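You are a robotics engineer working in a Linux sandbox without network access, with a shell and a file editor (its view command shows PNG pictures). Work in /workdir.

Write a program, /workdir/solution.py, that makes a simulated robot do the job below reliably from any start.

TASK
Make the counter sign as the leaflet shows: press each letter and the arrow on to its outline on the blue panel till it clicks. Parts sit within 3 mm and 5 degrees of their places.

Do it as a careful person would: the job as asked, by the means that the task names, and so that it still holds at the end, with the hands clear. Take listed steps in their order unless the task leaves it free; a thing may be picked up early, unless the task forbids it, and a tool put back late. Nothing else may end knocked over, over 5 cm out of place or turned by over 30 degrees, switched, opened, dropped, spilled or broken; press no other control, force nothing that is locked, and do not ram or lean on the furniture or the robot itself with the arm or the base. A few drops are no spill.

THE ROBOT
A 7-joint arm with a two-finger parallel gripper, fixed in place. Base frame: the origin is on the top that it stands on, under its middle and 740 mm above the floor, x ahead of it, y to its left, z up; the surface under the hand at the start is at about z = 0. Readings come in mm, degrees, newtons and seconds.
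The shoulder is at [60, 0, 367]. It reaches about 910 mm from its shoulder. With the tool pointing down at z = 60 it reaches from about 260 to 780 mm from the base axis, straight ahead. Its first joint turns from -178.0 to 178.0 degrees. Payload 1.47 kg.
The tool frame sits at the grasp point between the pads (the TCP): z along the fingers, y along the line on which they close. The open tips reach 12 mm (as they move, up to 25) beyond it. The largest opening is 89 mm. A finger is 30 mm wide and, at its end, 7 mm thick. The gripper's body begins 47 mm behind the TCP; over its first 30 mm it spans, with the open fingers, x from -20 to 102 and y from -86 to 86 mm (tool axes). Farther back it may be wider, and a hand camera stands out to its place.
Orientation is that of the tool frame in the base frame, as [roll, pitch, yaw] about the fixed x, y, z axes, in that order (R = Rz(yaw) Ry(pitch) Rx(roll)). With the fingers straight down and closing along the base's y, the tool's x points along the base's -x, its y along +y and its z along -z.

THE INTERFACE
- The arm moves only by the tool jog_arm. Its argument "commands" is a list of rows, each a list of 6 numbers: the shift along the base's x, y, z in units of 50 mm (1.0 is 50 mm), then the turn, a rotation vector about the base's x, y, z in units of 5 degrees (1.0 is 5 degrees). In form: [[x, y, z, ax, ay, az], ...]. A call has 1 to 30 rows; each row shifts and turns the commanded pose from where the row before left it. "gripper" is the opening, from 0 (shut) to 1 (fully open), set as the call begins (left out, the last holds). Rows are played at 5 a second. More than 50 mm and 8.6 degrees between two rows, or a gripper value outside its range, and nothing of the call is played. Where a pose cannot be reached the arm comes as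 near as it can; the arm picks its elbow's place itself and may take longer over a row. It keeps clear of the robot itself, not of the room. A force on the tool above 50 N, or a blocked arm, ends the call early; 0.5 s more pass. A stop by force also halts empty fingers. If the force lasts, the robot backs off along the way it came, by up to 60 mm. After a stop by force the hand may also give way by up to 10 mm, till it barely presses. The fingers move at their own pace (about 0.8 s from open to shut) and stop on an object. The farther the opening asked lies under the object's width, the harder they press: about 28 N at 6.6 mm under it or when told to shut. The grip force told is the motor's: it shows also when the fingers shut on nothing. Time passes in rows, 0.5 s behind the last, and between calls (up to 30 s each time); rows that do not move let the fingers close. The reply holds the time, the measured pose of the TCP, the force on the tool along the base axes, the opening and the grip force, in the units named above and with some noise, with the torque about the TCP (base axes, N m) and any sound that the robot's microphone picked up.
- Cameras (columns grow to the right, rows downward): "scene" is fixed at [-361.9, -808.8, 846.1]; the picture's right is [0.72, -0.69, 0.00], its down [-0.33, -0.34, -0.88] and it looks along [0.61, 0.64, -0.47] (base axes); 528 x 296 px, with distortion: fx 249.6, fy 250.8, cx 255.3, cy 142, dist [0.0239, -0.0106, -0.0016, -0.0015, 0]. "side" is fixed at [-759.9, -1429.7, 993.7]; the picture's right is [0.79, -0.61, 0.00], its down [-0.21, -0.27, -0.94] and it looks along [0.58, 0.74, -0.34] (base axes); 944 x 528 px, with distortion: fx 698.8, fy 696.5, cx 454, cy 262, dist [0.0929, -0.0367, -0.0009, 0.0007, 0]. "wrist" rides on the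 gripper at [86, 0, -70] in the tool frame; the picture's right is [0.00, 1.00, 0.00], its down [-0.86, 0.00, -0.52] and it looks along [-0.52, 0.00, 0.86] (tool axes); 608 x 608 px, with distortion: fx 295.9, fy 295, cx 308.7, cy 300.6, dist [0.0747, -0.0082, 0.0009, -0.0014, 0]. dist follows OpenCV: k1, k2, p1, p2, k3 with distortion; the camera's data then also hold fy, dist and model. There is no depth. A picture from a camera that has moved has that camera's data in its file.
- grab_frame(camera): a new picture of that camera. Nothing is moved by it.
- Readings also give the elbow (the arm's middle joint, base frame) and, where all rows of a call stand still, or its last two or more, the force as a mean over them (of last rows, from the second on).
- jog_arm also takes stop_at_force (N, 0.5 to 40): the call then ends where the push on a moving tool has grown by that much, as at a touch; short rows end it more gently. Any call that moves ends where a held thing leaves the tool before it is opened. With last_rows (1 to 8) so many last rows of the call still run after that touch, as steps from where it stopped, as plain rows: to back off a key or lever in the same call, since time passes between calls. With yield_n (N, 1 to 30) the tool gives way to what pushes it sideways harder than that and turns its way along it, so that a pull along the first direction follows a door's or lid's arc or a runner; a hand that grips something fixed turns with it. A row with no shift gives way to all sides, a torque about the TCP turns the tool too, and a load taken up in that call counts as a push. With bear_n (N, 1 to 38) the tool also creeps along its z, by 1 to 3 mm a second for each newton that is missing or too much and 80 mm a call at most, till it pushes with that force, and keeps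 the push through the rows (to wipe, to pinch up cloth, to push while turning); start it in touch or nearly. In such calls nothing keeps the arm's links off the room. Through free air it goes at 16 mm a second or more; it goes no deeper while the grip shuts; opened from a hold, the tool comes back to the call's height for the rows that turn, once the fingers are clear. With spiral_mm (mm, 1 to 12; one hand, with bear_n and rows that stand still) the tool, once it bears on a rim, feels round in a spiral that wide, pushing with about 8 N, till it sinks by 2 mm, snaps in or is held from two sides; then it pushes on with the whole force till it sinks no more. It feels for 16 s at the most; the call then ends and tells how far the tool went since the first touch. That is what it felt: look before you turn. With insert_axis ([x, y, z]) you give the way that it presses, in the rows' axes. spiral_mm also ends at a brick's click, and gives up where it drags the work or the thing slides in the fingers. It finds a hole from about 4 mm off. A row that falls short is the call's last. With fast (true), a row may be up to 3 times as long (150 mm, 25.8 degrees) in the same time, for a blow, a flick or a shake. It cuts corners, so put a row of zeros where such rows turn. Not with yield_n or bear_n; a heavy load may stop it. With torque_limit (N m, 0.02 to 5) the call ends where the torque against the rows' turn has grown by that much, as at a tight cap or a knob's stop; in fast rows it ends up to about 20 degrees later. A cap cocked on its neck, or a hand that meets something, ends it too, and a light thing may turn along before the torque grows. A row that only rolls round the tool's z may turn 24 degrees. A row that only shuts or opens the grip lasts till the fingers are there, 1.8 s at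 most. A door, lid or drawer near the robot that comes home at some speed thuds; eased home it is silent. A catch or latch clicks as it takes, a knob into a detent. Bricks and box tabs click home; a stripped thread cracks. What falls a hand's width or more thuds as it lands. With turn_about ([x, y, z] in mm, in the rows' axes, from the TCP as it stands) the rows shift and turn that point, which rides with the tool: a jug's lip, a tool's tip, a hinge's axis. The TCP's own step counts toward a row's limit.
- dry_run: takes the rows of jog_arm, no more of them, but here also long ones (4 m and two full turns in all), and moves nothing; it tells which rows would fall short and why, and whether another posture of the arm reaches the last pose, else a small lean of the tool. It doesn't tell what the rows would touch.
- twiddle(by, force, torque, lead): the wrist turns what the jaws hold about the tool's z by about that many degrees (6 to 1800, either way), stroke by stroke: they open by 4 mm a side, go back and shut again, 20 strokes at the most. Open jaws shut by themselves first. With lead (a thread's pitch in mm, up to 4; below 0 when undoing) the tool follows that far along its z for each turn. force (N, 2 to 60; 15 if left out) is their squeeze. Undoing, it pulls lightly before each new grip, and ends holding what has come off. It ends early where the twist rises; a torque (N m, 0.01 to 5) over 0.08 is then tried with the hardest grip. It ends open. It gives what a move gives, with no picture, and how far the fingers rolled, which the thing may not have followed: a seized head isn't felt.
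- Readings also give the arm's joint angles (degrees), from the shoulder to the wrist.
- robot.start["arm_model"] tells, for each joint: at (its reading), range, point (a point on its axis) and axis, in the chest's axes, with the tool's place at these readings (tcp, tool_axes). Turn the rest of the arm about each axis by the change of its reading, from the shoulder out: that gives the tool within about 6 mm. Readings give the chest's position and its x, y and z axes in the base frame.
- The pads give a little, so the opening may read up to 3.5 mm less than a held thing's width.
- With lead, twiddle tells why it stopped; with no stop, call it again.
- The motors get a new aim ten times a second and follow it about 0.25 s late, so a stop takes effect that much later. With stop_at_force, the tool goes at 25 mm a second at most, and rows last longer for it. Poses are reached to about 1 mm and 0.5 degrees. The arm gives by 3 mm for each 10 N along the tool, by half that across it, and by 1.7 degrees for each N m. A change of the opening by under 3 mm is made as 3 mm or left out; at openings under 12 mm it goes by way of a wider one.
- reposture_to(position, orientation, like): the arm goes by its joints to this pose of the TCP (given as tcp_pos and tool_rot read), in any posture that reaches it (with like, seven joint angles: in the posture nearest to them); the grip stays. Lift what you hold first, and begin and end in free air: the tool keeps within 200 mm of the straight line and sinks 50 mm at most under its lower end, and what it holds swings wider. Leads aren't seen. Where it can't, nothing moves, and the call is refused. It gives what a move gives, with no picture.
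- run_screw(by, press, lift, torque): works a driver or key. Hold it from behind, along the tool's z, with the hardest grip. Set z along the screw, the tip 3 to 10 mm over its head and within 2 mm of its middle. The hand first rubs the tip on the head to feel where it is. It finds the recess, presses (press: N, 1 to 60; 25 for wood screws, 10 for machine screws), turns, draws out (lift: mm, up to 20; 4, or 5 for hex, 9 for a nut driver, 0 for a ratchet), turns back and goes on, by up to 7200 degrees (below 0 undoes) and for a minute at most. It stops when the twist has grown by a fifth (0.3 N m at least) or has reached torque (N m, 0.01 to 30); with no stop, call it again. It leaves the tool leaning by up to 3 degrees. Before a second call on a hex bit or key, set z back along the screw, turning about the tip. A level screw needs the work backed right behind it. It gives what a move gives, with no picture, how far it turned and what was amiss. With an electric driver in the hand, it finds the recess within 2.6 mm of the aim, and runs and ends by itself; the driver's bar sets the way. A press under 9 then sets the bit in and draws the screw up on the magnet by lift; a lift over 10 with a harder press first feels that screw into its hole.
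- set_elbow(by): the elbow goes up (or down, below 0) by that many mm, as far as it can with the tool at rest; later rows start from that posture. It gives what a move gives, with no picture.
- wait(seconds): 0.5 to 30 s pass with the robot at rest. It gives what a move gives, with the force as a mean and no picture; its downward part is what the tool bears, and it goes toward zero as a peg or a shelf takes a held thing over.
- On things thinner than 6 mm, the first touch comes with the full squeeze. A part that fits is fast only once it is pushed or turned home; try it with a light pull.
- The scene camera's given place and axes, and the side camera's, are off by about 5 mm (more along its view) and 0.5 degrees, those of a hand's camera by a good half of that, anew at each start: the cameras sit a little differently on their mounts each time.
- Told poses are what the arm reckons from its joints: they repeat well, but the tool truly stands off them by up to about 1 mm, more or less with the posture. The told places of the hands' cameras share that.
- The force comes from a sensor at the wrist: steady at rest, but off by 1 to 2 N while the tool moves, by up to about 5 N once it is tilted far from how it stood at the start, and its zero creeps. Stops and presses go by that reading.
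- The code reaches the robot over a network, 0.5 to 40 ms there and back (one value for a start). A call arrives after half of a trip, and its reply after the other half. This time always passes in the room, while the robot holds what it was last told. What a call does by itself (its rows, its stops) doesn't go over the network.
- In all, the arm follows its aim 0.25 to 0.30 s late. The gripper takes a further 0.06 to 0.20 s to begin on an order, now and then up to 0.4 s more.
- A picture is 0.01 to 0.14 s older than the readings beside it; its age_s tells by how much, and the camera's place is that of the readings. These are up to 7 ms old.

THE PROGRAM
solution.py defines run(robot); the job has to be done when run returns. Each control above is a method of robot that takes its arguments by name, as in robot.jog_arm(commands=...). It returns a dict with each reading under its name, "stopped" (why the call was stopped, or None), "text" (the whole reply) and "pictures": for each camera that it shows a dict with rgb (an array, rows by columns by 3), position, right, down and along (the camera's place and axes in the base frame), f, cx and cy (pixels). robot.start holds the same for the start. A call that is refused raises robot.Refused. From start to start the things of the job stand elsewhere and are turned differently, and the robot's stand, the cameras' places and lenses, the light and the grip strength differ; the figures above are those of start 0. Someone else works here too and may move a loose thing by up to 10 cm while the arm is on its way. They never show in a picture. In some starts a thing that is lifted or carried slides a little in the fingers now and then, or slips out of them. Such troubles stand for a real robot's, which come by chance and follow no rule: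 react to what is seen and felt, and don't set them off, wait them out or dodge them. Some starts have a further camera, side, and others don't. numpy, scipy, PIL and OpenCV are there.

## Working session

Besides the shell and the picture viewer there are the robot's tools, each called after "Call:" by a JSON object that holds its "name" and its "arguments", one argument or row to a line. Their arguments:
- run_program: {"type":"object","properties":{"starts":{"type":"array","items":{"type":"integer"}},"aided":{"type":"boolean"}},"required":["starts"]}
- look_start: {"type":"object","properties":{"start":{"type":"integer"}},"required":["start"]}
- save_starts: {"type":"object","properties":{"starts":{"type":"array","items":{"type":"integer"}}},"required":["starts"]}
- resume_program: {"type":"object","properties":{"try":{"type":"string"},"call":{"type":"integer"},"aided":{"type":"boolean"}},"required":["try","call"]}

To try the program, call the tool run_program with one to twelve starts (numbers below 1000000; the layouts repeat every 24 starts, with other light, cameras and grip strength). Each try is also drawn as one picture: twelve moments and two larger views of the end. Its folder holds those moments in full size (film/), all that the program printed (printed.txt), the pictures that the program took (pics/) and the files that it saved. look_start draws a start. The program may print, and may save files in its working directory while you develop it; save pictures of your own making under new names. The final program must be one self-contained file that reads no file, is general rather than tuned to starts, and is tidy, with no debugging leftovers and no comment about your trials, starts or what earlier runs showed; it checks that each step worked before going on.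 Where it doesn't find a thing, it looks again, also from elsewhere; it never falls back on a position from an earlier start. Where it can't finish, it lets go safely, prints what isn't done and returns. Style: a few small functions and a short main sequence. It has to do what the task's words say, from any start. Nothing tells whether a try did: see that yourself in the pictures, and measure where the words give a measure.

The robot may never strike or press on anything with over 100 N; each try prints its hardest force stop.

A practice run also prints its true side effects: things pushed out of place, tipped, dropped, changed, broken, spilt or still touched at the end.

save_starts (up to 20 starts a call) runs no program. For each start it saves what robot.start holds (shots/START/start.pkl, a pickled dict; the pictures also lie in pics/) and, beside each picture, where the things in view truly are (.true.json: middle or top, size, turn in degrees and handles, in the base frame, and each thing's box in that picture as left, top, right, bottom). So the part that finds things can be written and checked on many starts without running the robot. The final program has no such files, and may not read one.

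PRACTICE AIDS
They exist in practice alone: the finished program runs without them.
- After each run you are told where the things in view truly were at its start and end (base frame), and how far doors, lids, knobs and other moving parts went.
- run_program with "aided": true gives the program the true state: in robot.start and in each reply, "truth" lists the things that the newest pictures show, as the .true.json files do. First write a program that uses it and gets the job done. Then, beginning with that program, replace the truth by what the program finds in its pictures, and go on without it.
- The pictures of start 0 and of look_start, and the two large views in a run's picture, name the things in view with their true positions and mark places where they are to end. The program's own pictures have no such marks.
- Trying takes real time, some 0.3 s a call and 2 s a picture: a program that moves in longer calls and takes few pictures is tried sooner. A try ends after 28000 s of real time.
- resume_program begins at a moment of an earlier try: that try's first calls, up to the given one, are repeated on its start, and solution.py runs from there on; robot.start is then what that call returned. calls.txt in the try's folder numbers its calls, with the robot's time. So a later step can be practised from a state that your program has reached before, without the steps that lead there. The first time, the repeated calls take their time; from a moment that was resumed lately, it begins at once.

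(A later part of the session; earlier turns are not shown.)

```bash
cd /workdir && cat dev/hook.py dev/tail.py; grep -n -i "stop" runs/015_start63/log.txt | head -20; echo ----; grep -n -i "stop" runs/015_start67/log.txt | head
```

```text
import pickle, time, os, builtins
np.set_printoptions(suppress=True,precision=2,linewidth=220)
_log=open('log.txt','w')
def log(*a):
    builtins.print(*a,file=_log); _log.flush()
class Spy:
    """development only: logs calls and keeps pictures with the truth"""
    def __init__(s,robot): s._r=robot; s.start=robot.start; s.Refused=robot.Refused; s.last=robot.start; s.n=0; s.f=open('shots.pkl','wb'); s.t0=time.time(); s.truth={}; s.keep(robot.start)
    def keep(s,r):
        if r.get('truth'): s.now=r['truth']
    def __getattr__(s,name):
        fn=getattr(s._r,name)
        def call(**k):
            s.n+=1
            try: r=fn(**k)
            except s.Refused as e:
                log(f'  [{s.n}] {name} REFUSED {e}'); raise
            s.keep(r)
            if name=='grab_frame':
                pickle.dump(dict(n=s.n,pic=r['pictures'][k['camera']],truth=r.get('truth'),reply={a:b for a,b in s.last.items() if a not in('pictures','truth')}),s.f); s.f.flush()
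                log(f'  [{s.n}] grab')
            elif name=='dry_run': log(f'  [{s.n}] dry {r["text"][:200]}')
            else:
                s.last=r; o={a:(len(b) if a=='commands' else np.round(b,2).tolist()) for a,b in k.items() if a not in('like','orientation','position')}
                extra=[l for l in r['text'].split('\n') if not l.startswith(('t:','tcp_pos','tool_rot','force:','moment','gripper_','joint','elbow','chest'))]
                log(f"  [{s.n}] {name[:4]} {o} t={r['t']} p={r['tcp_pos']} r={r['tool_rot']} F={r['force']} M={r['moment']} w={r['gripper_width']}/{r['gripper_force']} q={[round(x) for x in r['joint angles']]} {' | '.join(extra)}")
            return r
        return call

_run=run
def print(*a):
    log('PRINT',*a); builtins.print(*a)
def run(robot):
    robot=Spy(robot); t0=time.process_time()
    try: _run(robot)
    except Exception:
        import traceback; log(traceback.format_exc()); raise
    log('real',time.time()-robot.t0,'cpu',time.process_time()-t0)
67:  [34] jog_ {'commands': 8, 'stop_at_force': 5} t=80.6 p=[384.9, -123.1, 35.7] r=[179.8, 0.0, -129.7] F=[-0.5, 0.2, -0.1] M=[-0.03, -0.06, 0.0] w=56.2/0.0 q=[-11, 23, -6, 151, 21, 6, 93] 
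87:  [46] jog_ {'commands': 8, 'stop_at_force': 8} t=94.1 p=[551.2, 159.8, 40.1] r=[179.6, -0.3, 21.1] F=[-2.3, -0.8, 4.5] M=[-0.04, 0.16, 0.0] w=42.1/28.0 q=[3, 40, 14, 116, -22, 27, 12] 
98:  [54] jog_ {'commands': 9, 'stop_at_force': 5} t=103.7 p=[538.0, 171.7, 53.8] r=[-179.7, -0.2, 19.6] F=[-0.4, 0.3, 0.0] M=[-0.05, -0.06, 0.0] w=0.0/22.7 q=[3, 37, 16, 118, -20, 27, 14] stopped in row 9: the force on the tool changed by as much as was asked; the commanded pose now lies on the row's line, as far along as the tool got
117:  [72] jog_ {'commands': 2} t=120.5 p=[538.5, 173.0, 53.4] r=[179.8, -0.6, 19.6] F=[-1.6, -0.7, 6.1] M=[-0.14, -0.12, 0.0] w=0.0/22.1 q=[4, 37, 15, 118, -20, 27, 15] stops so far: 1, the hardest at 51 N | stopped in row 2: the force on the tool passed its limit at 51 N (the readings are from after the stop); the commanded pose is now the measured one
119:  [73] jog_ {'commands': 4} t=121.8 p=[537.4, 172.4, 117.0] r=[179.9, -0.7, 19.6] F=[0.0, -0.4, -0.2] M=[0.05, 0.01, 0.0] w=0.0/22.5 q=[1, 28, 19, 120, -16, 34, 11] stops so far: 1, the hardest at 51 N
120:  [74] jog_ {'commands': 1, 'gripper': 1.0} t=123.4 p=[537.6, 172.4, 117.1] r=[179.9, -0.8, 19.6] F=[-0.1, -0.2, -0.3] M=[0.02, -0.01, 0.0] w=88.9/0.1 q=[1, 28, 19, 120, -16, 34, 11] mean force: [-0.01, -0.25, -0.25] | stops so far: 1, the hardest at 51 N
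124:  [76] jog_ {'commands': 1, 'gripper': 0.0} t=125.2 p=[537.6, 172.3, 117.0] r=[179.9, -0.8, 19.6] F=[0.1, -0.2, -0.4] M=[0.01, 0.02, -0.01] w=0.0/20.3 q=[1, 28, 19, 120, -16, 34, 11] mean force: [0.03, -0.24, -0.29] | stops so far: 1, the hardest at 51 N
126:  [78] jog_ {'commands': 1} t=126.0 p=[538.3, 172.7, 78.4] r=[179.8, 0.3, 19.6] F=[0.1, -0.3, -0.7] M=[0.04, 0.02, 0.01] w=0.0/20.2 q=[3, 34, 16, 118, -18, 31, 13] stops so far: 1, the hardest at 51 N
127:  [79] jog_ {'commands': 9, 'stop_at_force': 5} t=128.7 p=[538.4, 172.0, 53.8] r=[-179.9, -0.2, 20.1] F=[0.2, 0.1, 0.4] M=[-0.01, 0.05, 0.0] w=0.0/20.3 q=[4, 37, 15, 118, -20, 27, 13] stops so far: 1, the hardest at 51 N | stopped in row 9: the force on the tool changed by as much as was asked; the commanded pose now lies on the row's line, as far along as the tool got
129:  [80] jog_ {'commands': 2} t=129.8 p=[538.3, 171.7, 53.7] r=[-179.8, -0.3, 20.1] F=[-1.2, 1.3, 4.6] M=[-0.03, 0.04, 0.02] w=0.0/20.1 q=[4, 37, 15, 118, -20, 27, 13] stops so far: 1, the hardest at 51 N
130:  [81] jog_ {'commands': 2} t=130.7 p=[538.7, 172.0, 53.5] r=[-180.0, -0.2, 20.1] F=[-3.4, -0.6, 11.2] M=[-0.09, 0.08, -0.01] w=0.0/20.1 q=[4, 37, 15, 118, -20, 27, 14] stops so far: 1, the hardest at 51 N
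131:  [82] jog_ {'commands': 2} t=131.7 p=[538.7, 172.1, 53.3] r=[-180.0, -0.2, 20.2] F=[-5.0, -0.2, 14.8] M=[-0.08, 0.16, -0.03] w=0.0/20.0 q=[4, 37, 15, 118, -20, 27, 13] stops so far: 1, the hardest at 51 N
132:  [83] jog_ {'commands': 2} t=132.6 p=[538.3, 172.4, 52.8] r=[-180.0, -0.2, 20.1] F=[-5.1, -0.5, 18.2] M=[-0.15, 0.24, -0.03] w=0.0/20.5 q=[4, 37, 15, 118, -20, 27, 14] stops so far: 1, the hardest at 51 N
133:  [84] jog_ {'commands': 2} t=133.5 p=[538.3, 172.5, 52.7] r=[179.9, -0.3, 20.1] F=[-5.4, -1.4, 22.0] M=[-0.17, 0.3, -0.03] w=0.0/20.8 q=[4, 37, 15, 118, -20, 27, 14] stops so far: 1, the hardest at 51 N
134:  [85] jog_ {'commands': 2} t=134.5 p=[538.3, 172.5, 52.7] r=[179.9, -0.3, 20.1] F=[-5.7, -1.9, 25.5] M=[-0.22, 0.33, -0.02] w=0.0/20.5 q=[4, 37, 15, 118, -20, 27, 14] stops so far: 1, the hardest at 51 N
135:  [86] jog_ {'commands': 2} t=135.4 p=[538.3, 172.5, 52.7] r=[179.8, -0.2, 20.1] F=[-8.8, -2.8, 32.2] M=[-0.32, 0.4, -0.04] w=0.0/19.9 q=[4, 37, 14, 118, -20, 27, 14] stops so far: 1, the hardest at 51 N
136:  [87] jog_ {'commands': 2} t=136.3 p=[538.3, 172.5, 52.7] r=[179.8, -0.4, 20.2] F=[-6.6, -1.9, 34.0] M=[-0.33, 0.49, -0.03] w=0.0/19.9 q=[4, 37, 14, 118, -20, 27, 14] stops so far: 1, the hardest at 51 N
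137:  [88] jog_ {'commands': 2} t=137.3 p=[538.2, 172.5, 52.6] r=[179.7, -0.4, 20.2] F=[-7.7, -2.7, 39.6] M=[-0.4, 0.57, -0.03] w=0.0/20.0 q=[5, 37, 14, 118, -20, 27, 14] stops so far: 1, the hardest at 51 N
138:  [89] jog_ {'commands': 2} t=138.2 p=[538.2, 172.5, 52.6] r=[179.7, -0.5, 20.2] F=[-7.0, -2.8, 40.8] M=[-0.43, 0.57, -0.01] w=0.0/20.5 q=[5, 37, 14, 118, -20, 27, 14] stops so far: 1, the hardest at 51 N
139:  [90] jog_ {'commands': 2} t=139.2 p=[538.2, 172.4, 52.7] r=[179.7, -0.6, 20.2] F=[-6.1, -2.0, 42.1] M=[-0.39, 0.58, -0.03] w=0.0/20.2 q=[5, 37, 14, 118, -20, 26, 14] stops so far: 1, the hardest at 51 N
----
61:  [33] jog_ {'commands': 8, 'stop_at_force': 5} t=68.1 p=[799.4, -264.6, 40.1] r=[179.7, -32.1, -53.7] F=[0.4, -0.2, 0.4] M=[0.07, 0.1, -0.03] w=55.9/0.0 q=[1, 83, -37, 51, 21, 29, 40] 
81:  [45] jog_ {'commands': 8, 'stop_at_force': 8} t=82.3 p=[532.8, -168.9, 44.1] r=[-179.8, -32.6, 44.6] F=[-1.0, 1.2, 6.6] M=[-0.04, -0.02, 0.06] w=42.0/27.8 q=[-50, 40, 24, 122, 54, 21, -128] 
92:  [53] jog_ {'commands': 9, 'stop_at_force': 5} t=92.5 p=[552.3, -172.8, 53.7] r=[180.0, -0.1, 40.6] F=[0.6, -2.2, 8.0] M=[-0.11, 0.06, 0.09] w=0.0/23.3 q=[-10, 38, -9, 115, 12, 28, -68] 
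110:  [70] jog_ {'commands': 2} t=108.9 p=[552.7, -173.0, 53.4] r=[178.8, 0.1, 40.7] F=[-1.7, -0.1, 8.5] M=[-0.03, 0.06, 0.01] w=0.0/22.6 q=[-10, 38, -9, 116, 11, 26, -67] stops so far: 1, the hardest at 51 N | stopped in row 2: the force on the tool passed its limit at 51 N (the readings are from after the stop); the commanded pose is now the measured one
112:  [71] jog_ {'commands': 4} t=110.3 p=[552.3, -173.0, 116.5] r=[178.7, -0.1, 40.6] F=[0.2, 0.0, -0.2] M=[0.0, 0.05, -0.01] w=0.0/22.3 q=[-8, 28, -11, 118, 8, 34, -66] stops so far: 1, the hardest at 51 N
113:  [72] jog_ {'commands': 1, 'gripper': 1.0} t=111.8 p=[552.6, -173.0, 116.6] r=[178.7, -0.1, 40.6] F=[0.6, -0.1, -0.1] M=[0.0, 0.1, -0.01] w=88.7/0.1 q=[-8, 28, -11, 118, 8, 34, -66] mean force: [0.25, -0.07, -0.1] | stops so far: 1, the hardest at 51 N
117:  [74] jog_ {'commands': 1, 'gripper': 0.0} t=114.2 p=[552.6, -173.0, 116.5] r=[178.7, -0.1, 40.6] F=[0.4, -0.1, -0.4] M=[0.0, 0.06, -0.01] w=0.0/22.6 q=[-8, 28, -11, 118, 8, 34, -66] mean force: [0.27, -0.06, -0.1] | stops so far: 1, the hardest at 51 N
119:  [76] jog_ {'commands': 1} t=115.2 p=[551.1, -171.5, 78.2] r=[179.8, -0.1, 40.6] F=[0.4, -0.2, -0.2] M=[0.02, 0.07, 0.0] w=0.0/22.3 q=[-10, 34, -9, 116, 10, 30, -67] stops so far: 1, the hardest at 51 N
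120:  [77] jog_ {'commands': 9, 'stop_at_force': 5} t=117.9 p=[552.5, -172.0, 53.8] r=[-179.8, 0.0, 41.0] F=[1.1, -0.5, 0.5] M=[0.03, 0.1, 0.0] w=0.0/22.7 q=[-11, 38, -8, 115, 11, 28, -68] stops so far: 1, the hardest at 51 N | stopped in row 9: the force on the tool changed by as much as was asked; the commanded pose now lies on the row's line, as far along as the tool got
122:  [78] jog_ {'commands': 2} t=118.8 p=[551.9, -171.3, 53.4] r=[-179.8, 0.0, 40.9] F=[-1.8, 0.0, 6.5] M=[0.0, 0.14, 0.0] w=0.0/22.3 q=[-11, 38, -8, 115, 11, 28, -68] stops so far: 1, the hardest at 51 N
```

```bash
cd /workdir && sed -n 85,185p runs/015_start63/log.txt | cut -c1-260 | sed 's/q=\[[^]]*\]//' ; cat runs/015_start63/printed.txt | tail -20
```

```text
lineup 10.0 0.3054999627665151 0.2642693115532256
  [45] jog_ {'commands': 1} t=92.0 p=[550.7, 159.5, 47.9] r=[-179.9, -0.6, 20.6] F=[-0.3, 0.0, -0.5] M=[0.0, -0.04, 0.0] w=42.1/27.2  
  [46] jog_ {'commands': 8, 'stop_at_force': 8} t=94.1 p=[551.2, 159.8, 40.1] r=[179.6, -0.3, 21.1] F=[-2.3, -0.8, 4.5] M=[-0.04, 0.16, 0.0] w=42.1/28.0  
set [ 0.12  0.13  0.6  -0.18 -0.25  0.32]
  [47] jog_ {'commands': 1, 'gripper': 0.55} t=96.0 p=[551.1, 159.8, 40.2] r=[179.6, -0.4, 21.1] F=[-0.2, 0.1, 0.0] M=[-0.02, -0.02, 0.0] w=48.8/0.0  mean force: [-0.19, 0.02, 0.03]
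  [48] jog_ {'commands': 3} t=97.1 p=[549.9, 159.7, 92.4] r=[179.6, -0.4, 21.2] F=[0.2, -0.2, -0.5] M=[0.02, 0.03, 0.01] w=48.8/0.1  
  [49] jog_ {'commands': 1, 'gripper': 1.0} t=98.4 p=[550.9, 160.0, 92.5] r=[179.6, -0.4, 21.2] F=[-0.2, 0.3, -0.4] M=[-0.07, -0.03, 0.0] w=88.9/0.1  mean force: [-0.21, 0.22, -0.41]
  [50] grab
panel [540.13  53.82  11.99   0.04   0.   -69.15] 0.9240595764205187
offset 0 [-0.1   0.5   1.39 -0.31  0.27  0.09] 0.8419226299945503
  [51] jog_ {'commands': 1, 'gripper': 0.0} t=100.3 p=[550.9, 160.0, 92.4] r=[179.6, -0.4, 21.2] F=[-0.3, 0.3, -0.4] M=[-0.06, -0.05, 0.0] w=0.0/22.8  mean force: [-0.23, 0.28, -0.44]
  [52] dry every row is in reach
  [53] jog_ {'commands': 1} t=101.2 p=[538.3, 172.0, 78.8] r=[179.8, -0.1, 19.6] F=[0.0, 0.0, -0.4] M=[-0.01, 0.01, 0.0] w=0.0/22.6  
  [54] jog_ {'commands': 9, 'stop_at_force': 5} t=103.7 p=[538.0, 171.7, 53.8] r=[-179.7, -0.2, 19.6] F=[-0.4, 0.3, 0.0] M=[-0.05, -0.06, 0.0] w=0.0/22.7  stopped in row 9: the force on the tool changed by as much as was asked; t
touch [-0.04  0.08 -1.01  0.3   0.2   0.17] 0.0
  [55] jog_ {'commands': 2} t=104.7 p=[538.3, 172.1, 53.7] r=[-179.8, -0.2, 19.6] F=[-1.5, 0.0, 4.1] M=[-0.08, 0.06, -0.01] w=0.0/22.8  
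  [56] jog_ {'commands': 2} t=105.6 p=[538.2, 172.2, 53.6] r=[-179.8, -0.3, 19.7] F=[-3.4, -0.3, 9.6] M=[-0.08, 0.05, -0.01] w=0.0/22.7  
  [57] jog_ {'commands': 2} t=106.5 p=[538.2, 172.2, 53.4] r=[-179.8, -0.2, 19.7] F=[-5.2, -1.2, 14.2] M=[-0.1, 0.15, -0.03] w=0.0/22.5  
  [58] jog_ {'commands': 2} t=107.5 p=[538.0, 172.7, 52.9] r=[-179.8, -0.3, 19.6] F=[-5.1, -1.1, 17.1] M=[-0.14, 0.19, -0.02] w=0.0/22.6  
  [59] jog_ {'commands': 2} t=108.4 p=[537.9, 172.6, 52.9] r=[-179.9, -0.3, 19.6] F=[-4.9, -0.9, 21.0] M=[-0.18, 0.32, -0.04] w=0.0/22.7  
  [60] jog_ {'commands': 2} t=109.3 p=[538.0, 172.7, 52.8] r=[-179.9, -0.1, 19.6] F=[-8.6, -2.2, 28.0] M=[-0.19, 0.22, -0.05] w=0.0/22.7  
  [61] jog_ {'commands': 2} t=110.3 p=[538.0, 172.7, 52.8] r=[180.0, -0.2, 19.6] F=[-6.8, -2.4, 30.2] M=[-0.24, 0.3, -0.01] w=0.0/22.6  
  [62] jog_ {'commands': 2} t=111.2 p=[538.0, 172.7, 52.8] r=[180.0, -0.3, 19.6] F=[-6.8, -1.8, 33.2] M=[-0.24, 0.35, -0.03] w=0.0/22.2  
  [63] jog_ {'commands': 2} t=112.2 p=[538.0, 172.7, 52.8] r=[179.9, -0.3, 19.6] F=[-8.0, -2.5, 38.9] M=[-0.32, 0.43, -0.03] w=0.0/22.3  
  [64] jog_ {'commands': 2} t=113.1 p=[537.9, 172.7, 52.7] r=[179.9, -0.4, 19.6] F=[-8.0, -3.1, 42.5] M=[-0.36, 0.51, -0.02] w=0.0/23.2  
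  [65] jog_ {'commands': 2} t=114.0 p=[537.9, 172.7, 52.7] r=[179.9, -0.4, 19.6] F=[-6.0, -2.7, 41.4] M=[-0.37, 0.54, 0.0] w=0.0/22.8  
  [66] jog_ {'commands': 2} t=115.0 p=[537.9, 172.6, 52.7] r=[179.9, -0.5, 19.6] F=[-4.8, -1.6, 42.0] M=[-0.37, 0.58, -0.02] w=0.0/23.5  
  [67] jog_ {'commands': 2} t=115.9 p=[537.9, 172.6, 52.7] r=[179.9, -0.5, 19.6] F=[-3.9, -1.6, 43.3] M=[-0.39, 0.62, 0.0] w=0.0/22.9  
  [68] jog_ {'commands': 2} t=116.8 p=[537.9, 172.6, 52.7] r=[179.9, -0.5, 19.6] F=[-5.2, -2.1, 45.7] M=[-0.4, 0.61, -0.01] w=0.0/22.4  
  [69] jog_ {'commands': 2} t=117.8 p=[537.9, 172.6, 52.8] r=[179.9, -0.6, 19.6] F=[-4.1, -0.9, 46.6] M=[-0.41, 0.65, -0.04] w=0.0/23.0  
  [70] jog_ {'commands': 2} t=118.7 p=[537.8, 172.6, 52.8] r=[179.9, -0.7, 19.6] F=[-3.1, -0.8, 47.6] M=[-0.44, 0.67, -0.02] w=0.0/23.0  
  [71] jog_ {'commands': 2} t=119.6 p=[537.8, 172.6, 52.8] r=[179.9, -0.7, 19.6] F=[-3.2, -0.9, 47.5] M=[-0.43, 0.66, -0.02] w=0.0/22.9  
  [72] jog_ {'commands': 2} t=120.5 p=[538.5, 173.0, 53.4] r=[179.8, -0.6, 19.6] F=[-1.6, -0.7, 6.1] M=[-0.14, -0.12, 0.0] w=0.0/22.1  stops so far: 1, the hardest at 51 N | stopped in row 2: the force on the tool passed its limi
pressed [ 0.87 -0.98 -0.61 -0.2   0.6   0.17] [-1.6 -0.7  6.1] 0
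  [73] jog_ {'commands': 4} t=121.8 p=[537.4, 172.4, 117.0] r=[179.9, -0.7, 19.6] F=[0.0, -0.4, -0.2] M=[0.05, 0.01, 0.0] w=0.0/22.5  stops so far: 1, the hardest at 51 N
  [74] jog_ {'commands': 1, 'gripper': 1.0} t=123.4 p=[537.6, 172.4, 117.1] r=[179.9, -0.8, 19.6] F=[-0.1, -0.2, -0.3] M=[0.02, -0.01, 0.0] w=88.9/0.1  mean force: [-0.01, -0.25, -0.25] | stops so far: 1, the hardest at 51 N
  [75] grab
panel [539.98  53.8   12.07   0.08   0.   -69.15] 0.9345391549772633
offset 0 [-0.15  0.45  1.93  0.3   1.23 -0.19] 0.902802987289873
  [76] jog_ {'commands': 1, 'gripper': 0.0} t=125.2 p=[537.6, 172.3, 117.0] r=[179.9, -0.8, 19.6] F=[0.1, -0.2, -0.4] M=[0.01, 0.02, -0.01] w=0.0/20.3  mean force: [0.03, -0.24, -0.29] | stops so far: 1, the hardest at 51 N
  [77] dry every row is in reach
  [78] jog_ {'commands': 1} t=126.0 p=[538.3, 172.7, 78.4] r=[179.8, 0.3, 19.6] F=[0.1, -0.3, -0.7] M=[0.04, 0.02, 0.01] w=0.0/20.2  stops so far: 1, the hardest at 51 N
  [79] jog_ {'commands': 9, 'stop_at_force': 5} t=128.7 p=[538.4, 172.0, 53.8] r=[-179.9, -0.2, 20.1] F=[0.2, 0.1, 0.4] M=[-0.01, 0.05, 0.0] w=0.0/20.3  stops so far: 1, the hardest at 51 N | stopped in row 9: the force on the to
touch [ 0.6  -0.04 -0.93  0.1   0.2  -0.33] 0.0
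  [80] jog_ {'commands': 2} t=129.8 p=[538.3, 171.7, 53.7] r=[-179.8, -0.3, 20.1] F=[-1.2, 1.3, 4.6] M=[-0.03, 0.04, 0.02] w=0.0/20.1  stops so far: 1, the hardest at 51 N
  [81] jog_ {'commands': 2} t=130.7 p=[538.7, 172.0, 53.5] r=[-180.0, -0.2, 20.1] F=[-3.4, -0.6, 11.2] M=[-0.09, 0.08, -0.01] w=0.0/20.1  stops so far: 1, the hardest at 51 N
  [82] jog_ {'commands': 2} t=131.7 p=[538.7, 172.1, 53.3] r=[-180.0, -0.2, 20.2] F=[-5.0, -0.2, 14.8] M=[-0.08, 0.16, -0.03] w=0.0/20.0  stops so far: 1, the hardest at 51 N
  [83] jog_ {'commands': 2} t=132.6 p=[538.3, 172.4, 52.8] r=[-180.0, -0.2, 20.1] F=[-5.1, -0.5, 18.2] M=[-0.15, 0.24, -0.03] w=0.0/20.5  stops so far: 1, the hardest at 51 N
  [84] jog_ {'commands': 2} t=133.5 p=[538.3, 172.5, 52.7] r=[179.9, -0.3, 20.1] F=[-5.4, -1.4, 22.0] M=[-0.17, 0.3, -0.03] w=0.0/20.8  stops so far: 1, the hardest at 51 N
  [85] jog_ {'commands': 2} t=134.5 p=[538.3, 172.5, 52.7] r=[179.9, -0.3, 20.1] F=[-5.7, -1.9, 25.5] M=[-0.22, 0.33, -0.02] w=0.0/20.5  stops so far: 1, the hardest at 51 N
  [86] jog_ {'commands': 2} t=135.4 p=[538.3, 172.5, 52.7] r=[179.8, -0.2, 20.1] F=[-8.8, -2.8, 32.2] M=[-0.32, 0.4, -0.04] w=0.0/19.9  stops so far: 1, the hardest at 51 N
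  [87] jog_ {'commands': 2} t=136.3 p=[538.3, 172.5, 52.7] r=[179.8, -0.4, 20.2] F=[-6.6, -1.9, 34.0] M=[-0.33, 0.49, -0.03] w=0.0/19.9  stops so far: 1, the hardest at 51 N
  [88] jog_ {'commands': 2} t=137.3 p=[538.2, 172.5, 52.6] r=[179.7, -0.4, 20.2] F=[-7.7, -2.7, 39.6] M=[-0.4, 0.57, -0.03] w=0.0/20.0  stops so far: 1, the hardest at 51 N
  [89] jog_ {'commands': 2} t=138.2 p=[538.2, 172.5, 52.6] r=[179.7, -0.5, 20.2] F=[-7.0, -2.8, 40.8] M=[-0.43, 0.57, -0.01] w=0.0/20.5  stops so far: 1, the hardest at 51 N
  [90] jog_ {'commands': 2} t=139.2 p=[538.2, 172.4, 52.7] r=[179.7, -0.6, 20.2] F=[-6.1, -2.0, 42.1] M=[-0.39, 0.58, -0.03] w=0.0/20.2  stops so far: 1, the hardest at 51 N
  [91] jog_ {'commands': 2} t=140.1 p=[538.1, 172.4, 52.7] r=[179.7, -0.7, 20.2] F=[-5.3, -1.9, 43.0] M=[-0.4, 0.55, -0.02] w=0.0/20.1  stops so far: 1, the hardest at 51 N
  [92] jog_ {'commands': 2} t=141.0 p=[538.1, 172.4, 52.7] r=[179.6, -0.8, 20.2] F=[-4.5, -1.8, 44.2] M=[-0.44, 0.55, -0.01] w=0.0/20.0  stops so far: 1, the hardest at 51 N
  [93] jog_ {'commands': 2} t=142.0 p=[538.1, 172.4, 52.7] r=[179.6, -0.8, 20.2] F=[-5.2, -2.4, 46.1] M=[-0.44, 0.6, 0.0] w=0.0/20.5  stops so far: 1, the hardest at 51 N
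  [94] jog_ {'commands': 2} t=142.9 p=[538.0, 172.4, 52.7] r=[179.6, -1.0, 20.2] F=[-4.4, -1.4, 47.1] M=[-0.41, 0.6, -0.02] w=0.0/19.6  stops so far: 1, the hardest at 51 N
  [95] jog_ {'commands': 2} t=143.8 p=[538.0, 172.4, 52.8] r=[179.6, -1.1, 20.2] F=[-3.6, -1.4, 48.5] M=[-0.45, 0.61, 0.02] w=0.0/20.9  stops so far: 1, the hardest at 51 N
  [96] jog_ {'commands': 2} t=144.8 p=[538.0, 172.4, 52.8] r=[179.6, -1.1, 20.2] F=[-3.9, -1.4, 48.7] M=[-0.44, 0.58, 0.0] w=0.0/20.2  stops so far: 1, the hardest at 51 N
  [97] jog_ {'commands': 2} t=145.7 p=[538.3, 172.2, 53.3] r=[179.5, -0.9, 20.1] F=[-3.3, -0.9, 8.5] M=[-0.08, 0.16, -0.01] w=0.0/22.4  stops so far: 2, the hardest at 51 N | stopped in row 2: the force on the tool passed its lim
pressed [ 0.57 -0.26 -0.43 -0.5   0.9  -0.32] [-3.3 -0.9  8.5] 0
  [98] jog_ {'commands': 4} t=147.0 p=[537.6, 172.1, 116.9] r=[179.6, -1.1, 20.1] F=[-0.1, -0.1, -0.1] M=[0.0, 0.0, -0.01] w=0.0/20.0  stops so far: 2, the hardest at 51 N
  [99] jog_ {'commands': 1, 'gripper': 1.0} t=148.6 p=[537.9, 172.2, 117.1] r=[179.6, -1.1, 20.2] F=[-0.1, 0.1, -0.4] M=[-0.03, -0.01, -0.01] w=88.9/0.0  mean force: [-0.08, -0.03, -0.29] | stops so far: 2, the hardest at 51 N
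  [100] grab
panel [541.03  53.44  12.19   0.04   0.01 -69.39] 0.9320693035672164
offset 0 [-0.16  0.61  1.99  0.17  0.8   0.04] 0.8798305418776261
  [101] jog_ {'commands': 1, 'gripper': 0.0} t=150.4 p=[537.9, 172.2, 117.0] r=[179.6, -1.1, 20.1] F=[-0.1, 0.1, -0.4] M=[-0.04, 0.0, -0.01] w=0.0/20.2  mean force: [-0.04, -0.01, -0.32] | stops so far: 2, the hardest at 51 N
  [102] dry every row is in reach
  [103] jog_ {'commands': 1} t=151.3 p=[538.9, 172.1, 77.8] r=[180.0, -0.2, 19.7] F=[-0.3, -0.2, -0.4] M=[0.02, -0.05, 0.0] w=0.0/20.0  stops so far: 2, the hardest at 51 N
  [104] jog_ {'commands': 9, 'stop_at_force': 5} t=153.9 p=[540.0, 170.9, 53.6] r=[-179.9, 0.3, 19.6] F=[0.0, 0.1, 0.1] M=[0.0, -0.01, -0.01] w=0.0/19.4  stops so far: 2, the hardest at 51 N | stopped in row 9: the force on the t
touch [ 0.39  0.69 -0.61  0.1  -0.3   0.08] 8.537736462515939e-07
  [105] jog_ {'commands': 2} t=154.9 p=[540.5, 171.4, 53.6] r=[-179.9, 0.2, 19.7] F=[-0.8, -0.2, 4.1] M=[-0.01, 0.01, -0.02] w=0.0/20.0  stops so far: 2, the hardest at 51 N
  [106] jog_ {'commands': 2} t=155.8 p=[540.5, 171.5, 53.4] r=[180.0, 0.1, 19.6] F=[-3.4, -1.5, 10.1] M=[-0.07, 0.02, -0.01] w=0.0/20.1  stops so far: 2, the hardest at 51 N
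  [107] jog_ {'commands': 2} t=156.8 p=[540.5, 171.4, 53.4] r=[180.0, 0.1, 19.7] F=[-5.1, -1.1, 14.3] M=[-0.08, 0.09, 0.0] w=0.0/19.7  stops so far: 2, the hardest at 51 N
  [108] jog_ {'commands': 2} t=157.7 p=[540.0, 172.0, 52.7] r=[180.0, 0.0, 19.7] F=[-5.5, -1.5, 17.5] M=[-0.09, 0.06, 0.0] w=0.0/20.0  stops so far: 2, the hardest at 51 N
  [109] jog_ {'commands': 2} t=158.6 p=[540.0, 171.9, 52.7] r=[180.0, -0.1, 19.7] F=[-5.6, -1.0, 20.6] M=[-0.1, 0.1, -0.01] w=0.0/19.5  stops so far: 2, the hardest at 51 N
  [110] jog_ {'commands': 2} t=159.6 p=[540.0, 171.9, 52.6] r=[179.9, -0.1, 19.7] F=[-8.7, -2.2, 27.6] M=[-0.17, 0.16, 0.0] w=0.0/19.8  stops so far: 2, the hardest at 51 N
  [111] jog_ {'commands': 2} t=160.5 p=[540.0, 171.9, 52.6] r=[179.8, -0.2, 19.7] F=[-6.7, -2.6, 29.8] M=[-0.18, 0.25, 0.0] w=0.0/20.2  stops so far: 2, the hardest at 51 N
  [112] jog_ {'commands': 2} t=161.4 p=[540.0, 172.0, 52.6] r=[179.8, -0.2, 19.7] F=[-6.9, -2.8, 33.4] M=[-0.26, 0.31, 0.0] w=0.0/19.7  stops so far: 2, the hardest at 51 N
  [113] jog_ {'commands': 2} t=162.4 p=[539.9, 171.9, 52.6] r=[179.8, -0.3, 19.8] F=[-7.9, -2.6, 38.3] M=[-0.28, 0.37, -0.02] w=0.0/19.7  stops so far: 2, the hardest at 51 N
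  [114] jog_ {'commands': 2} t=163.3 p=[539.9, 171.9, 52.6] r=[179.7, -0.3, 19.8] F=[-8.3, -3.1, 42.0] M=[-0.34, 0.39, -0.02] w=0.0/19.0  stops so far: 2, the hardest at 51 N
  [115] jog_ {'commands': 2} t=164.2 p=[539.9, 171.9, 52.5] r=[179.7, -0.4, 19.8] F=[-6.8, -1.8, 42.6] M=[-0.34, 0.49, -0.04] w=0.0/19.8  stops so far: 2, the hardest at 51 N
  [116] jog_ {'commands': 2} t=165.2 p=[539.9, 171.9, 52.6] r=[179.8, -0.4, 19.8] F=[-4.6, -1.5, 41.5] M=[-0.34, 0.54, -0.03] w=0.0/19.7  stops so far: 2, the hardest at 51 N
  [117] jog_ {'commands': 2} t=166.1 p=[539.9, 171.9, 52.6] r=[179.7, -0.5, 19.8] F=[-3.9, -1.6, 42.8] M=[-0.37, 0.53, 0.0] w=0.0/19.3  stops so far: 2, the hardest at 51 N
  [118] jog_ {'commands': 2} t=167.1 p=[539.9, 171.9, 52.5] r=[179.7, -0.5, 19.8] F=[-4.9, -2.1, 45.0] M=[-0.37, 0.56, -0.01] w=0.0/19.2  stops so far: 2, the hardest at 51 N
  [119] jog_ {'commands': 2} t=168.0 p=[539.9, 171.9, 52.5] r=[179.7, -0.5, 19.8] F=[-4.1, -2.1, 46.1] M=[-0.4, 0.57, -0.01] w=0.0/20.3  stops so far: 2, the hardest at 51 N
  [120] jog_ {'commands': 2} t=168.9 p=[539.7, 171.3, 52.4] r=[179.9, -0.6, 19.8] F=[-3.2, -1.6, 47.2] M=[-0.3, 0.61, 0.0] w=0.0/22.1  heard: snap | stops so far: 2, the hardest at 51 N
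pressed [ 0.24  0.21  0.59 -0.1   0.6  -0.12] [-3.2 -1.6 47.2] 1
  [121] jog_ {'commands': 4} t=170.3 p=[527.1, 166.5, 90.0] r=[-179.9, 0.2, 19.6] F=[0.1, -0.5, -0.8] M=[0.06, 0.0, 0.0] w=0.0/20.3  stops so far: 2, the hardest at 51 N
  [122] jog_ {'commands': 1, 'gripper': 1.0} t=171.8 p=[527.0, 166.4, 89.7] r=[-179.9, 0.2, 19.6] F=[0.2, -0.5, -0.7] M=[0.06, 0.02, -0.01] w=88.9/0.0  mean force: [0.06, -0.5, -0.68] | stops so far: 2, the hardest at 51 N
  [123] dry every row is in reach
  [124] jog_ {'commands': 7} t=173.8 p=[378.8, -27.6, 131.6] r=[-179.7, 8.0, -4.9] F=[0.0, 0.1, -0.6] M=[-0.03, 0.01, 0.0] w=88.9/0.0  stops so far: 2, the hardest at 51 N
  [125] jog_ {'commands': 6} t=176.3 p=[251.5, -193.0, 167.4] r=[179.6, 15.1, -45.1] F=[0.0, -0.3, -0.5] M=[0.03, 0.0, -0.02] w=88.9/0.0  stops so far: 2, the hardest at 51 N
  [126] grab
  scan A [ 225.94 -166.71   18.6     0.2    -0.19  133.94] 0 0.9 True 1
  scan E [ 287.36 -232.88   14.04   16.93   10.62 -137.45] 15 0.89 True 1
  scan H [ 338.21 -170.06   16.6     0.45   -0.3   103.02] 0 0.9 True 1
pinch 180 0.0 52.0 0.016200711891105207 (array([ 0.08,  0.2 , -0.  ]), np.float64(-0.9237389213149484))
  [127] dry every row is in reach
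arrow: the part slipped out of the fingers
The sign is made: all parts have clicked home.
```

```bash
cd /workdir && sed -n 80,150p runs/015_start67/log.txt | cut -c1-280 | sed 's/q=\[[^]]*\]//'; cat runs/015_start67/printed.txt | tail
```

```text
  [44] jog_ {'commands': 1} t=80.2 p=[533.3, -167.9, 52.4] r=[-179.3, -32.0, 44.3] F=[0.0, -0.1, -0.2] M=[-0.02, 0.01, 0.06] w=42.0/28.0  
  [45] jog_ {'commands': 8, 'stop_at_force': 8} t=82.3 p=[532.8, -168.9, 44.1] r=[-179.8, -32.6, 44.6] F=[-1.0, 1.2, 6.6] M=[-0.04, -0.02, 0.06] w=42.0/27.8  
set [-0.68  0.41  1.25 -0.45  0.31  0.04]
  [46] jog_ {'commands': 1, 'gripper': 0.55} t=83.7 p=[532.5, -168.9, 44.0] r=[-179.7, -32.6, 44.6] F=[0.1, -0.1, 0.2] M=[-0.04, 0.03, 0.09] w=48.8/0.1  mean force: [0.0, 0.06, 0.37]
  [47] jog_ {'commands': 3} t=84.9 p=[531.9, -168.5, 96.2] r=[-179.7, -32.5, 44.5] F=[0.1, 0.1, 0.0] M=[-0.04, 0.03, 0.06] w=48.8/0.1  
  [48] jog_ {'commands': 1, 'gripper': 1.0} t=86.2 p=[532.2, -168.6, 96.3] r=[-179.7, -32.5, 44.5] F=[0.1, 0.2, 0.0] M=[-0.07, 0.02, 0.06] w=88.7/0.0  mean force: [-0.04, 0.01, -0.02]
  [49] grab
panel [501.06 -64.44  11.94  -0.16  -0.02 134.96] 0.9437464729801508
offset 0 [-0.24 -0.31  2.03 -0.8   1.89  0.42] 0.8597050640601572
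  [50] jog_ {'commands': 1, 'gripper': 0.0} t=88.2 p=[532.2, -168.6, 96.1] r=[-179.7, -32.5, 44.5] F=[0.1, 0.1, 0.0] M=[-0.04, 0.02, 0.06] w=0.0/22.5  mean force: [-0.02, 0.02, -0.03]
  [51] dry every row is in reach
  [52] jog_ {'commands': 6} t=90.2 p=[551.4, -170.8, 77.6] r=[-179.9, 0.0, 40.7] F=[0.1, 0.1, 0.1] M=[-0.02, 0.01, 0.01] w=0.0/22.4  
  [53] jog_ {'commands': 9, 'stop_at_force': 5} t=92.5 p=[552.3, -172.8, 53.7] r=[180.0, -0.1, 40.6] F=[0.6, -2.2, 8.0] M=[-0.11, 0.06, 0.09] w=0.0/23.3  
touch [-0.16  1.9  -0.96 -0.    0.1   0.18] 0.0
  [54] jog_ {'commands': 2} t=93.5 p=[552.3, -172.9, 53.6] r=[179.9, 0.0, 40.6] F=[0.1, -1.2, 8.1] M=[-0.03, 0.08, -0.01] w=0.0/23.1  
  [55] jog_ {'commands': 2} t=94.4 p=[553.1, -173.2, 52.9] r=[179.9, 0.0, 40.6] F=[-1.6, -1.1, 12.0] M=[-0.02, 0.16, 0.0] w=0.0/22.9  
  [56] jog_ {'commands': 2} t=95.4 p=[553.2, -173.1, 52.8] r=[179.9, 0.1, 40.6] F=[-3.5, 0.3, 18.7] M=[-0.02, 0.3, -0.06] w=0.0/23.4  
  [57] jog_ {'commands': 2} t=96.4 p=[553.2, -173.1, 52.8] r=[179.9, 0.2, 40.6] F=[-4.5, 0.9, 22.2] M=[-0.01, 0.43, -0.04] w=0.0/22.7  
  [58] jog_ {'commands': 2} t=97.3 p=[553.2, -173.1, 52.8] r=[179.9, 0.1, 40.6] F=[-5.1, 1.8, 25.6] M=[-0.01, 0.45, -0.05] w=0.0/22.6  
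  [59] jog_ {'commands': 2} t=98.3 p=[553.3, -173.2, 52.7] r=[180.0, 0.2, 40.6] F=[-8.4, 3.0, 32.3] M=[0.03, 0.52, -0.04] w=0.0/22.3  
  [60] jog_ {'commands': 2} t=99.2 p=[553.2, -173.1, 52.7] r=[179.8, 0.2, 40.6] F=[-7.8, 2.7, 35.3] M=[-0.01, 0.58, -0.04] w=0.0/23.2  
  [61] jog_ {'commands': 2} t=100.2 p=[553.2, -173.1, 52.7] r=[179.7, 0.1, 40.6] F=[-7.4, 2.4, 38.0] M=[-0.05, 0.63, -0.03] w=0.0/22.7  
  [62] jog_ {'commands': 2} t=101.2 p=[553.1, -173.0, 52.7] r=[179.5, 0.0, 40.6] F=[-7.5, 3.7, 42.9] M=[-0.04, 0.67, -0.06] w=0.0/22.4  
  [63] jog_ {'commands': 2} t=102.1 p=[553.1, -173.0, 52.7] r=[179.4, 0.1, 40.6] F=[-7.0, 2.7, 42.1] M=[-0.08, 0.63, -0.03] w=0.0/22.5  
  [64] jog_ {'commands': 2} t=103.1 p=[553.0, -172.9, 52.7] r=[179.2, 0.0, 40.6] F=[-5.9, 1.9, 43.0] M=[-0.12, 0.62, -0.03] w=0.0/22.5  
  [65] jog_ {'commands': 2} t=104.0 p=[552.9, -172.9, 52.7] r=[179.1, 0.0, 40.6] F=[-5.0, 2.6, 44.2] M=[-0.15, 0.67, -0.06] w=0.0/22.7  
  [66] jog_ {'commands': 2} t=105.0 p=[552.9, -172.9, 52.7] r=[178.9, -0.1, 40.6] F=[-3.7, 1.5, 44.7] M=[-0.16, 0.63, -0.05] w=0.0/21.9  
  [67] jog_ {'commands': 2} t=106.0 p=[552.9, -172.9, 52.7] r=[178.9, -0.1, 40.6] F=[-4.6, 1.7, 46.7] M=[-0.12, 0.65, -0.04] w=0.0/21.8  
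  [68] jog_ {'commands': 2} t=106.9 p=[552.8, -172.8, 52.7] r=[178.8, -0.1, 40.6] F=[-2.1, 0.7, 45.4] M=[-0.19, 0.62, -0.03] w=0.0/22.1  
  [69] jog_ {'commands': 2} t=107.9 p=[552.8, -172.8, 52.7] r=[178.7, -0.1, 40.6] F=[-2.7, 0.8, 47.5] M=[-0.18, 0.68, -0.02] w=0.0/23.1  
  [70] jog_ {'commands': 2} t=108.9 p=[552.7, -173.0, 53.4] r=[178.8, 0.1, 40.7] F=[-1.7, -0.1, 8.5] M=[-0.03, 0.06, 0.01] w=0.0/22.6  stops so far: 1, the hardest at 51 N | stopped in row 2: the force on the tool passed its limit at 51 N (the rea
pressed [ 0.01  2.32 -0.66 -1.2  -0.1   0.08] [-1.7 -0.1  8.5] 0
  [71] jog_ {'commands': 4} t=110.3 p=[552.3, -173.0, 116.5] r=[178.7, -0.1, 40.6] F=[0.2, 0.0, -0.2] M=[0.0, 0.05, -0.01] w=0.0/22.3  stops so far: 1, the hardest at 51 N
  [72] jog_ {'commands': 1, 'gripper': 1.0} t=111.8 p=[552.6, -173.0, 116.6] r=[178.7, -0.1, 40.6] F=[0.6, -0.1, -0.1] M=[0.0, 0.1, -0.01] w=88.7/0.1  mean force: [0.25, -0.07, -0.1] | stops so far: 1, the hardest at 51 N
  [73] grab
panel [500.79 -64.43  11.72  -0.07   0.04 135.04] 0.9335856082825092
offset 0 [ 0.12 -0.21  1.66 -0.29 -0.55 -0.04] 0.8448409179581822
  [74] jog_ {'commands': 1, 'gripper': 0.0} t=114.2 p=[552.6, -173.0, 116.5] r=[178.7, -0.1, 40.6] F=[0.4, -0.1, -0.4] M=[0.0, 0.06, -0.01] w=0.0/22.6  mean force: [0.27, -0.06, -0.1] | stops so far: 1, the hardest at 51 N
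  [75] dry every row is in reach
  [76] jog_ {'commands': 1} t=115.2 p=[551.1, -171.5, 78.2] r=[179.8, -0.1, 40.6] F=[0.4, -0.2, -0.2] M=[0.02, 0.07, 0.0] w=0.0/22.3  stops so far: 1, the hardest at 51 N
  [77] jog_ {'commands': 9, 'stop_at_force': 5} t=117.9 p=[552.5, -172.0, 53.8] r=[-179.8, 0.0, 41.0] F=[1.1, -0.5, 0.5] M=[0.03, 0.1, 0.0] w=0.0/22.7  stops so far: 1, the hardest at 51 N | stopped in row 9: the force on the tool changed by as mu
touch [ 0.55  1.57 -1.28  0.2  -0.   -0.22] 0.0
  [78] jog_ {'commands': 2} t=118.8 p=[551.9, -171.3, 53.4] r=[-179.8, 0.0, 40.9] F=[-1.8, 0.0, 6.5] M=[0.0, 0.14, 0.0] w=0.0/22.3  stops so far: 1, the hardest at 51 N
  [79] jog_ {'commands': 2} t=119.8 p=[552.0, -171.5, 53.4] r=[-179.9, 0.0, 40.9] F=[-1.7, 0.0, 9.9] M=[0.04, 0.18, 0.01] w=0.0/22.6  stops so far: 1, the hardest at 51 N
  [80] jog_ {'commands': 2} t=120.7 p=[552.3, -171.8, 52.9] r=[-179.9, 0.1, 40.9] F=[-2.8, 0.3, 12.9] M=[-0.01, 0.2, 0.0] w=0.0/22.2  stops so far: 1, the hardest at 51 N
  [81] jog_ {'commands': 2} t=121.7 p=[552.6, -171.8, 52.7] r=[-179.8, 0.2, 40.9] F=[-6.0, 1.7, 18.8] M=[0.02, 0.32, 0.01] w=0.0/22.9  stops so far: 1, the hardest at 51 N
  [82] jog_ {'commands': 2} t=122.7 p=[552.6, -171.8, 52.7] r=[-179.9, 0.2, 40.9] F=[-5.6, 1.4, 21.7] M=[-0.02, 0.37, 0.01] w=0.0/23.3  stops so far: 1, the hardest at 51 N
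  [83] jog_ {'commands': 2} t=123.6 p=[552.6, -171.8, 52.7] r=[-179.9, 0.1, 40.9] F=[-6.9, 2.9, 27.1] M=[-0.06, 0.45, 0.01] w=0.0/22.6  stops so far: 1, the hardest at 51 N
  [84] jog_ {'commands': 2} t=124.6 p=[552.5, -171.7, 52.7] r=[179.9, 0.1, 40.9] F=[-6.6, 1.9, 30.2] M=[0.02, 0.47, 0.0] w=0.0/22.6  stops so far: 1, the hardest at 51 N
  [85] jog_ {'commands': 2} t=125.5 p=[552.5, -171.7, 52.7] r=[179.9, 0.1, 40.9] F=[-8.0, 3.4, 35.5] M=[-0.03, 0.56, 0.0] w=0.0/22.9  stops so far: 1, the hardest at 51 N
  [86] jog_ {'commands': 2} t=126.5 p=[552.4, -171.7, 52.7] r=[179.7, 0.1, 40.9] F=[-7.7, 3.2, 38.4] M=[-0.05, 0.6, 0.0] w=0.0/23.2  stops so far: 1, the hardest at 51 N
  [87] jog_ {'commands': 2} t=127.5 p=[552.4, -171.6, 52.6] r=[179.5, 0.1, 40.9] F=[-7.9, 2.9, 41.5] M=[-0.07, 0.58, 0.01] w=0.0/23.5  stops so far: 1, the hardest at 51 N
  [88] jog_ {'commands': 2} t=128.4 p=[552.3, -171.6, 52.6] r=[179.5, 0.0, 40.9] F=[-7.1, 3.4, 42.4] M=[-0.1, 0.62, -0.01] w=0.0/22.3  stops so far: 1, the hardest at 51 N
  [89] jog_ {'commands': 2} t=129.4 p=[552.3, -171.5, 52.6] r=[179.3, 0.0, 40.9] F=[-7.5, 2.5, 44.1] M=[-0.08, 0.61, 0.02] w=0.0/22.7  stops so far: 1, the hardest at 51 N
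  [90] jog_ {'commands': 2} t=130.3 p=[552.1, -171.4, 52.6] r=[179.1, -0.1, 40.9] F=[-3.9, 1.9, 43.9] M=[-0.18, 0.63, -0.01] w=0.0/23.1  stops so far: 1, the hardest at 51 N
  [91] jog_ {'commands': 2} t=131.3 p=[552.1, -171.4, 52.6] r=[179.0, -0.1, 40.9] F=[-4.3, 1.8, 43.8] M=[-0.16, 0.56, 0.01] w=0.0/22.4  stops so far: 1, the hardest at 51 N
  [92] jog_ {'commands': 2} t=132.2 p=[552.1, -171.4, 52.6] r=[179.0, -0.1, 40.9] F=[-4.8, 2.1, 46.2] M=[-0.17, 0.68, 0.03] w=0.0/22.6  stops so far: 1, the hardest at 51 N
  [93] jog_ {'commands': 2} t=133.2 p=[551.1, -171.2, 52.3] r=[178.9, -0.2, 40.9] F=[-4.5, 1.2, 46.6] M=[-0.12, 0.57, 0.0] w=0.0/21.8  heard: snap | stops so far: 1, the hardest at 51 N
pressed [ 0.01  0.05  0.22 -1.1   0.2  -0.12] [-4.5  1.2 46.6] 1
  [94] jog_ {'commands': 4} t=134.7 p=[538.7, -166.0, 89.1] r=[-179.8, 0.0, 41.0] F=[0.4, -0.3, 0.1] M=[0.05, 0.05, 0.0] w=0.0/22.9  stops so far: 1, the hardest at 51 N
pinch 288 0.0 45.650712782167375 0.5723373564763689 (array([-0.16, -0.18,  0.  ]), np.float64(1.5796318530588387))
  [95] dry every row is in reach
  [96] jog_ {'commands': 5} t=137.7 p=[583.1, -237.8, 90.2] r=[180.0, 0.1, 6.4] F=[-0.2, -0.3, 0.0] M=[0.04, -0.01, 0.0] w=0.0/22.8  stops so far: 1, the hardest at 51 N
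  [97] jog_ {'commands': 5} t=139.2 p=[628.6, -307.6, 91.4] r=[179.9, -0.1, -26.8] F=[0.7, -0.1, 0.1] M=[0.01, 0.08, 0.01] w=0.0/22.6  stops so far: 1, the hardest at 51 N
  [98] jog_ {'commands': 1, 'gripper': 0.7} t=140.8 p=[628.2, -308.0, 91.2] r=[179.9, -0.1, -26.8] F=[0.0, 0.0, 0.1] M=[0.01, 0.0, 0.01] w=62.4/0.1  mean force: [0.01, -0.08, 0.02] | stops so far: 1, the hardest at 51 N
  [99] grab
hover A [ 614.25 -293.42   17.5     0.01    0.01   44.85] 0 0.9229673471684455 1.1739613765705055 0.33727636246291215
pinch 288 0.0 45.650712782167375 0.5723373564763689 (array([ 0.  ,  0.02, -0.  ]), np.float64(1.4438088184567144))
  [100] dry every row is in reach
  [101] jog_ {'commands': 2, 'gripper': 0.67} t=142.2 p=[627.1, -308.7, 65.8] r=[179.9, 0.0, -27.3] F=[0.2, -0.1, -0.1] M=[0.03, 0.05, 0.01] w=59.2/0.1  stops so far: 1, the hardest at 51 N
  [102] jog_ {'commands': 1, 'gripper': 0.67} t=143.0 p=[626.9, -308.7, 65.9] r=[179.9, 0.0, -27.3] F=[0.4, 0.0, 0.1] M=[0.0, 0.06, 0.01] w=59.2/0.0  mean force: [0.19, -0.01, -0.03] | stops so far: 1, the hardest at 51 N
The sign is made: all parts have clicked home.
```

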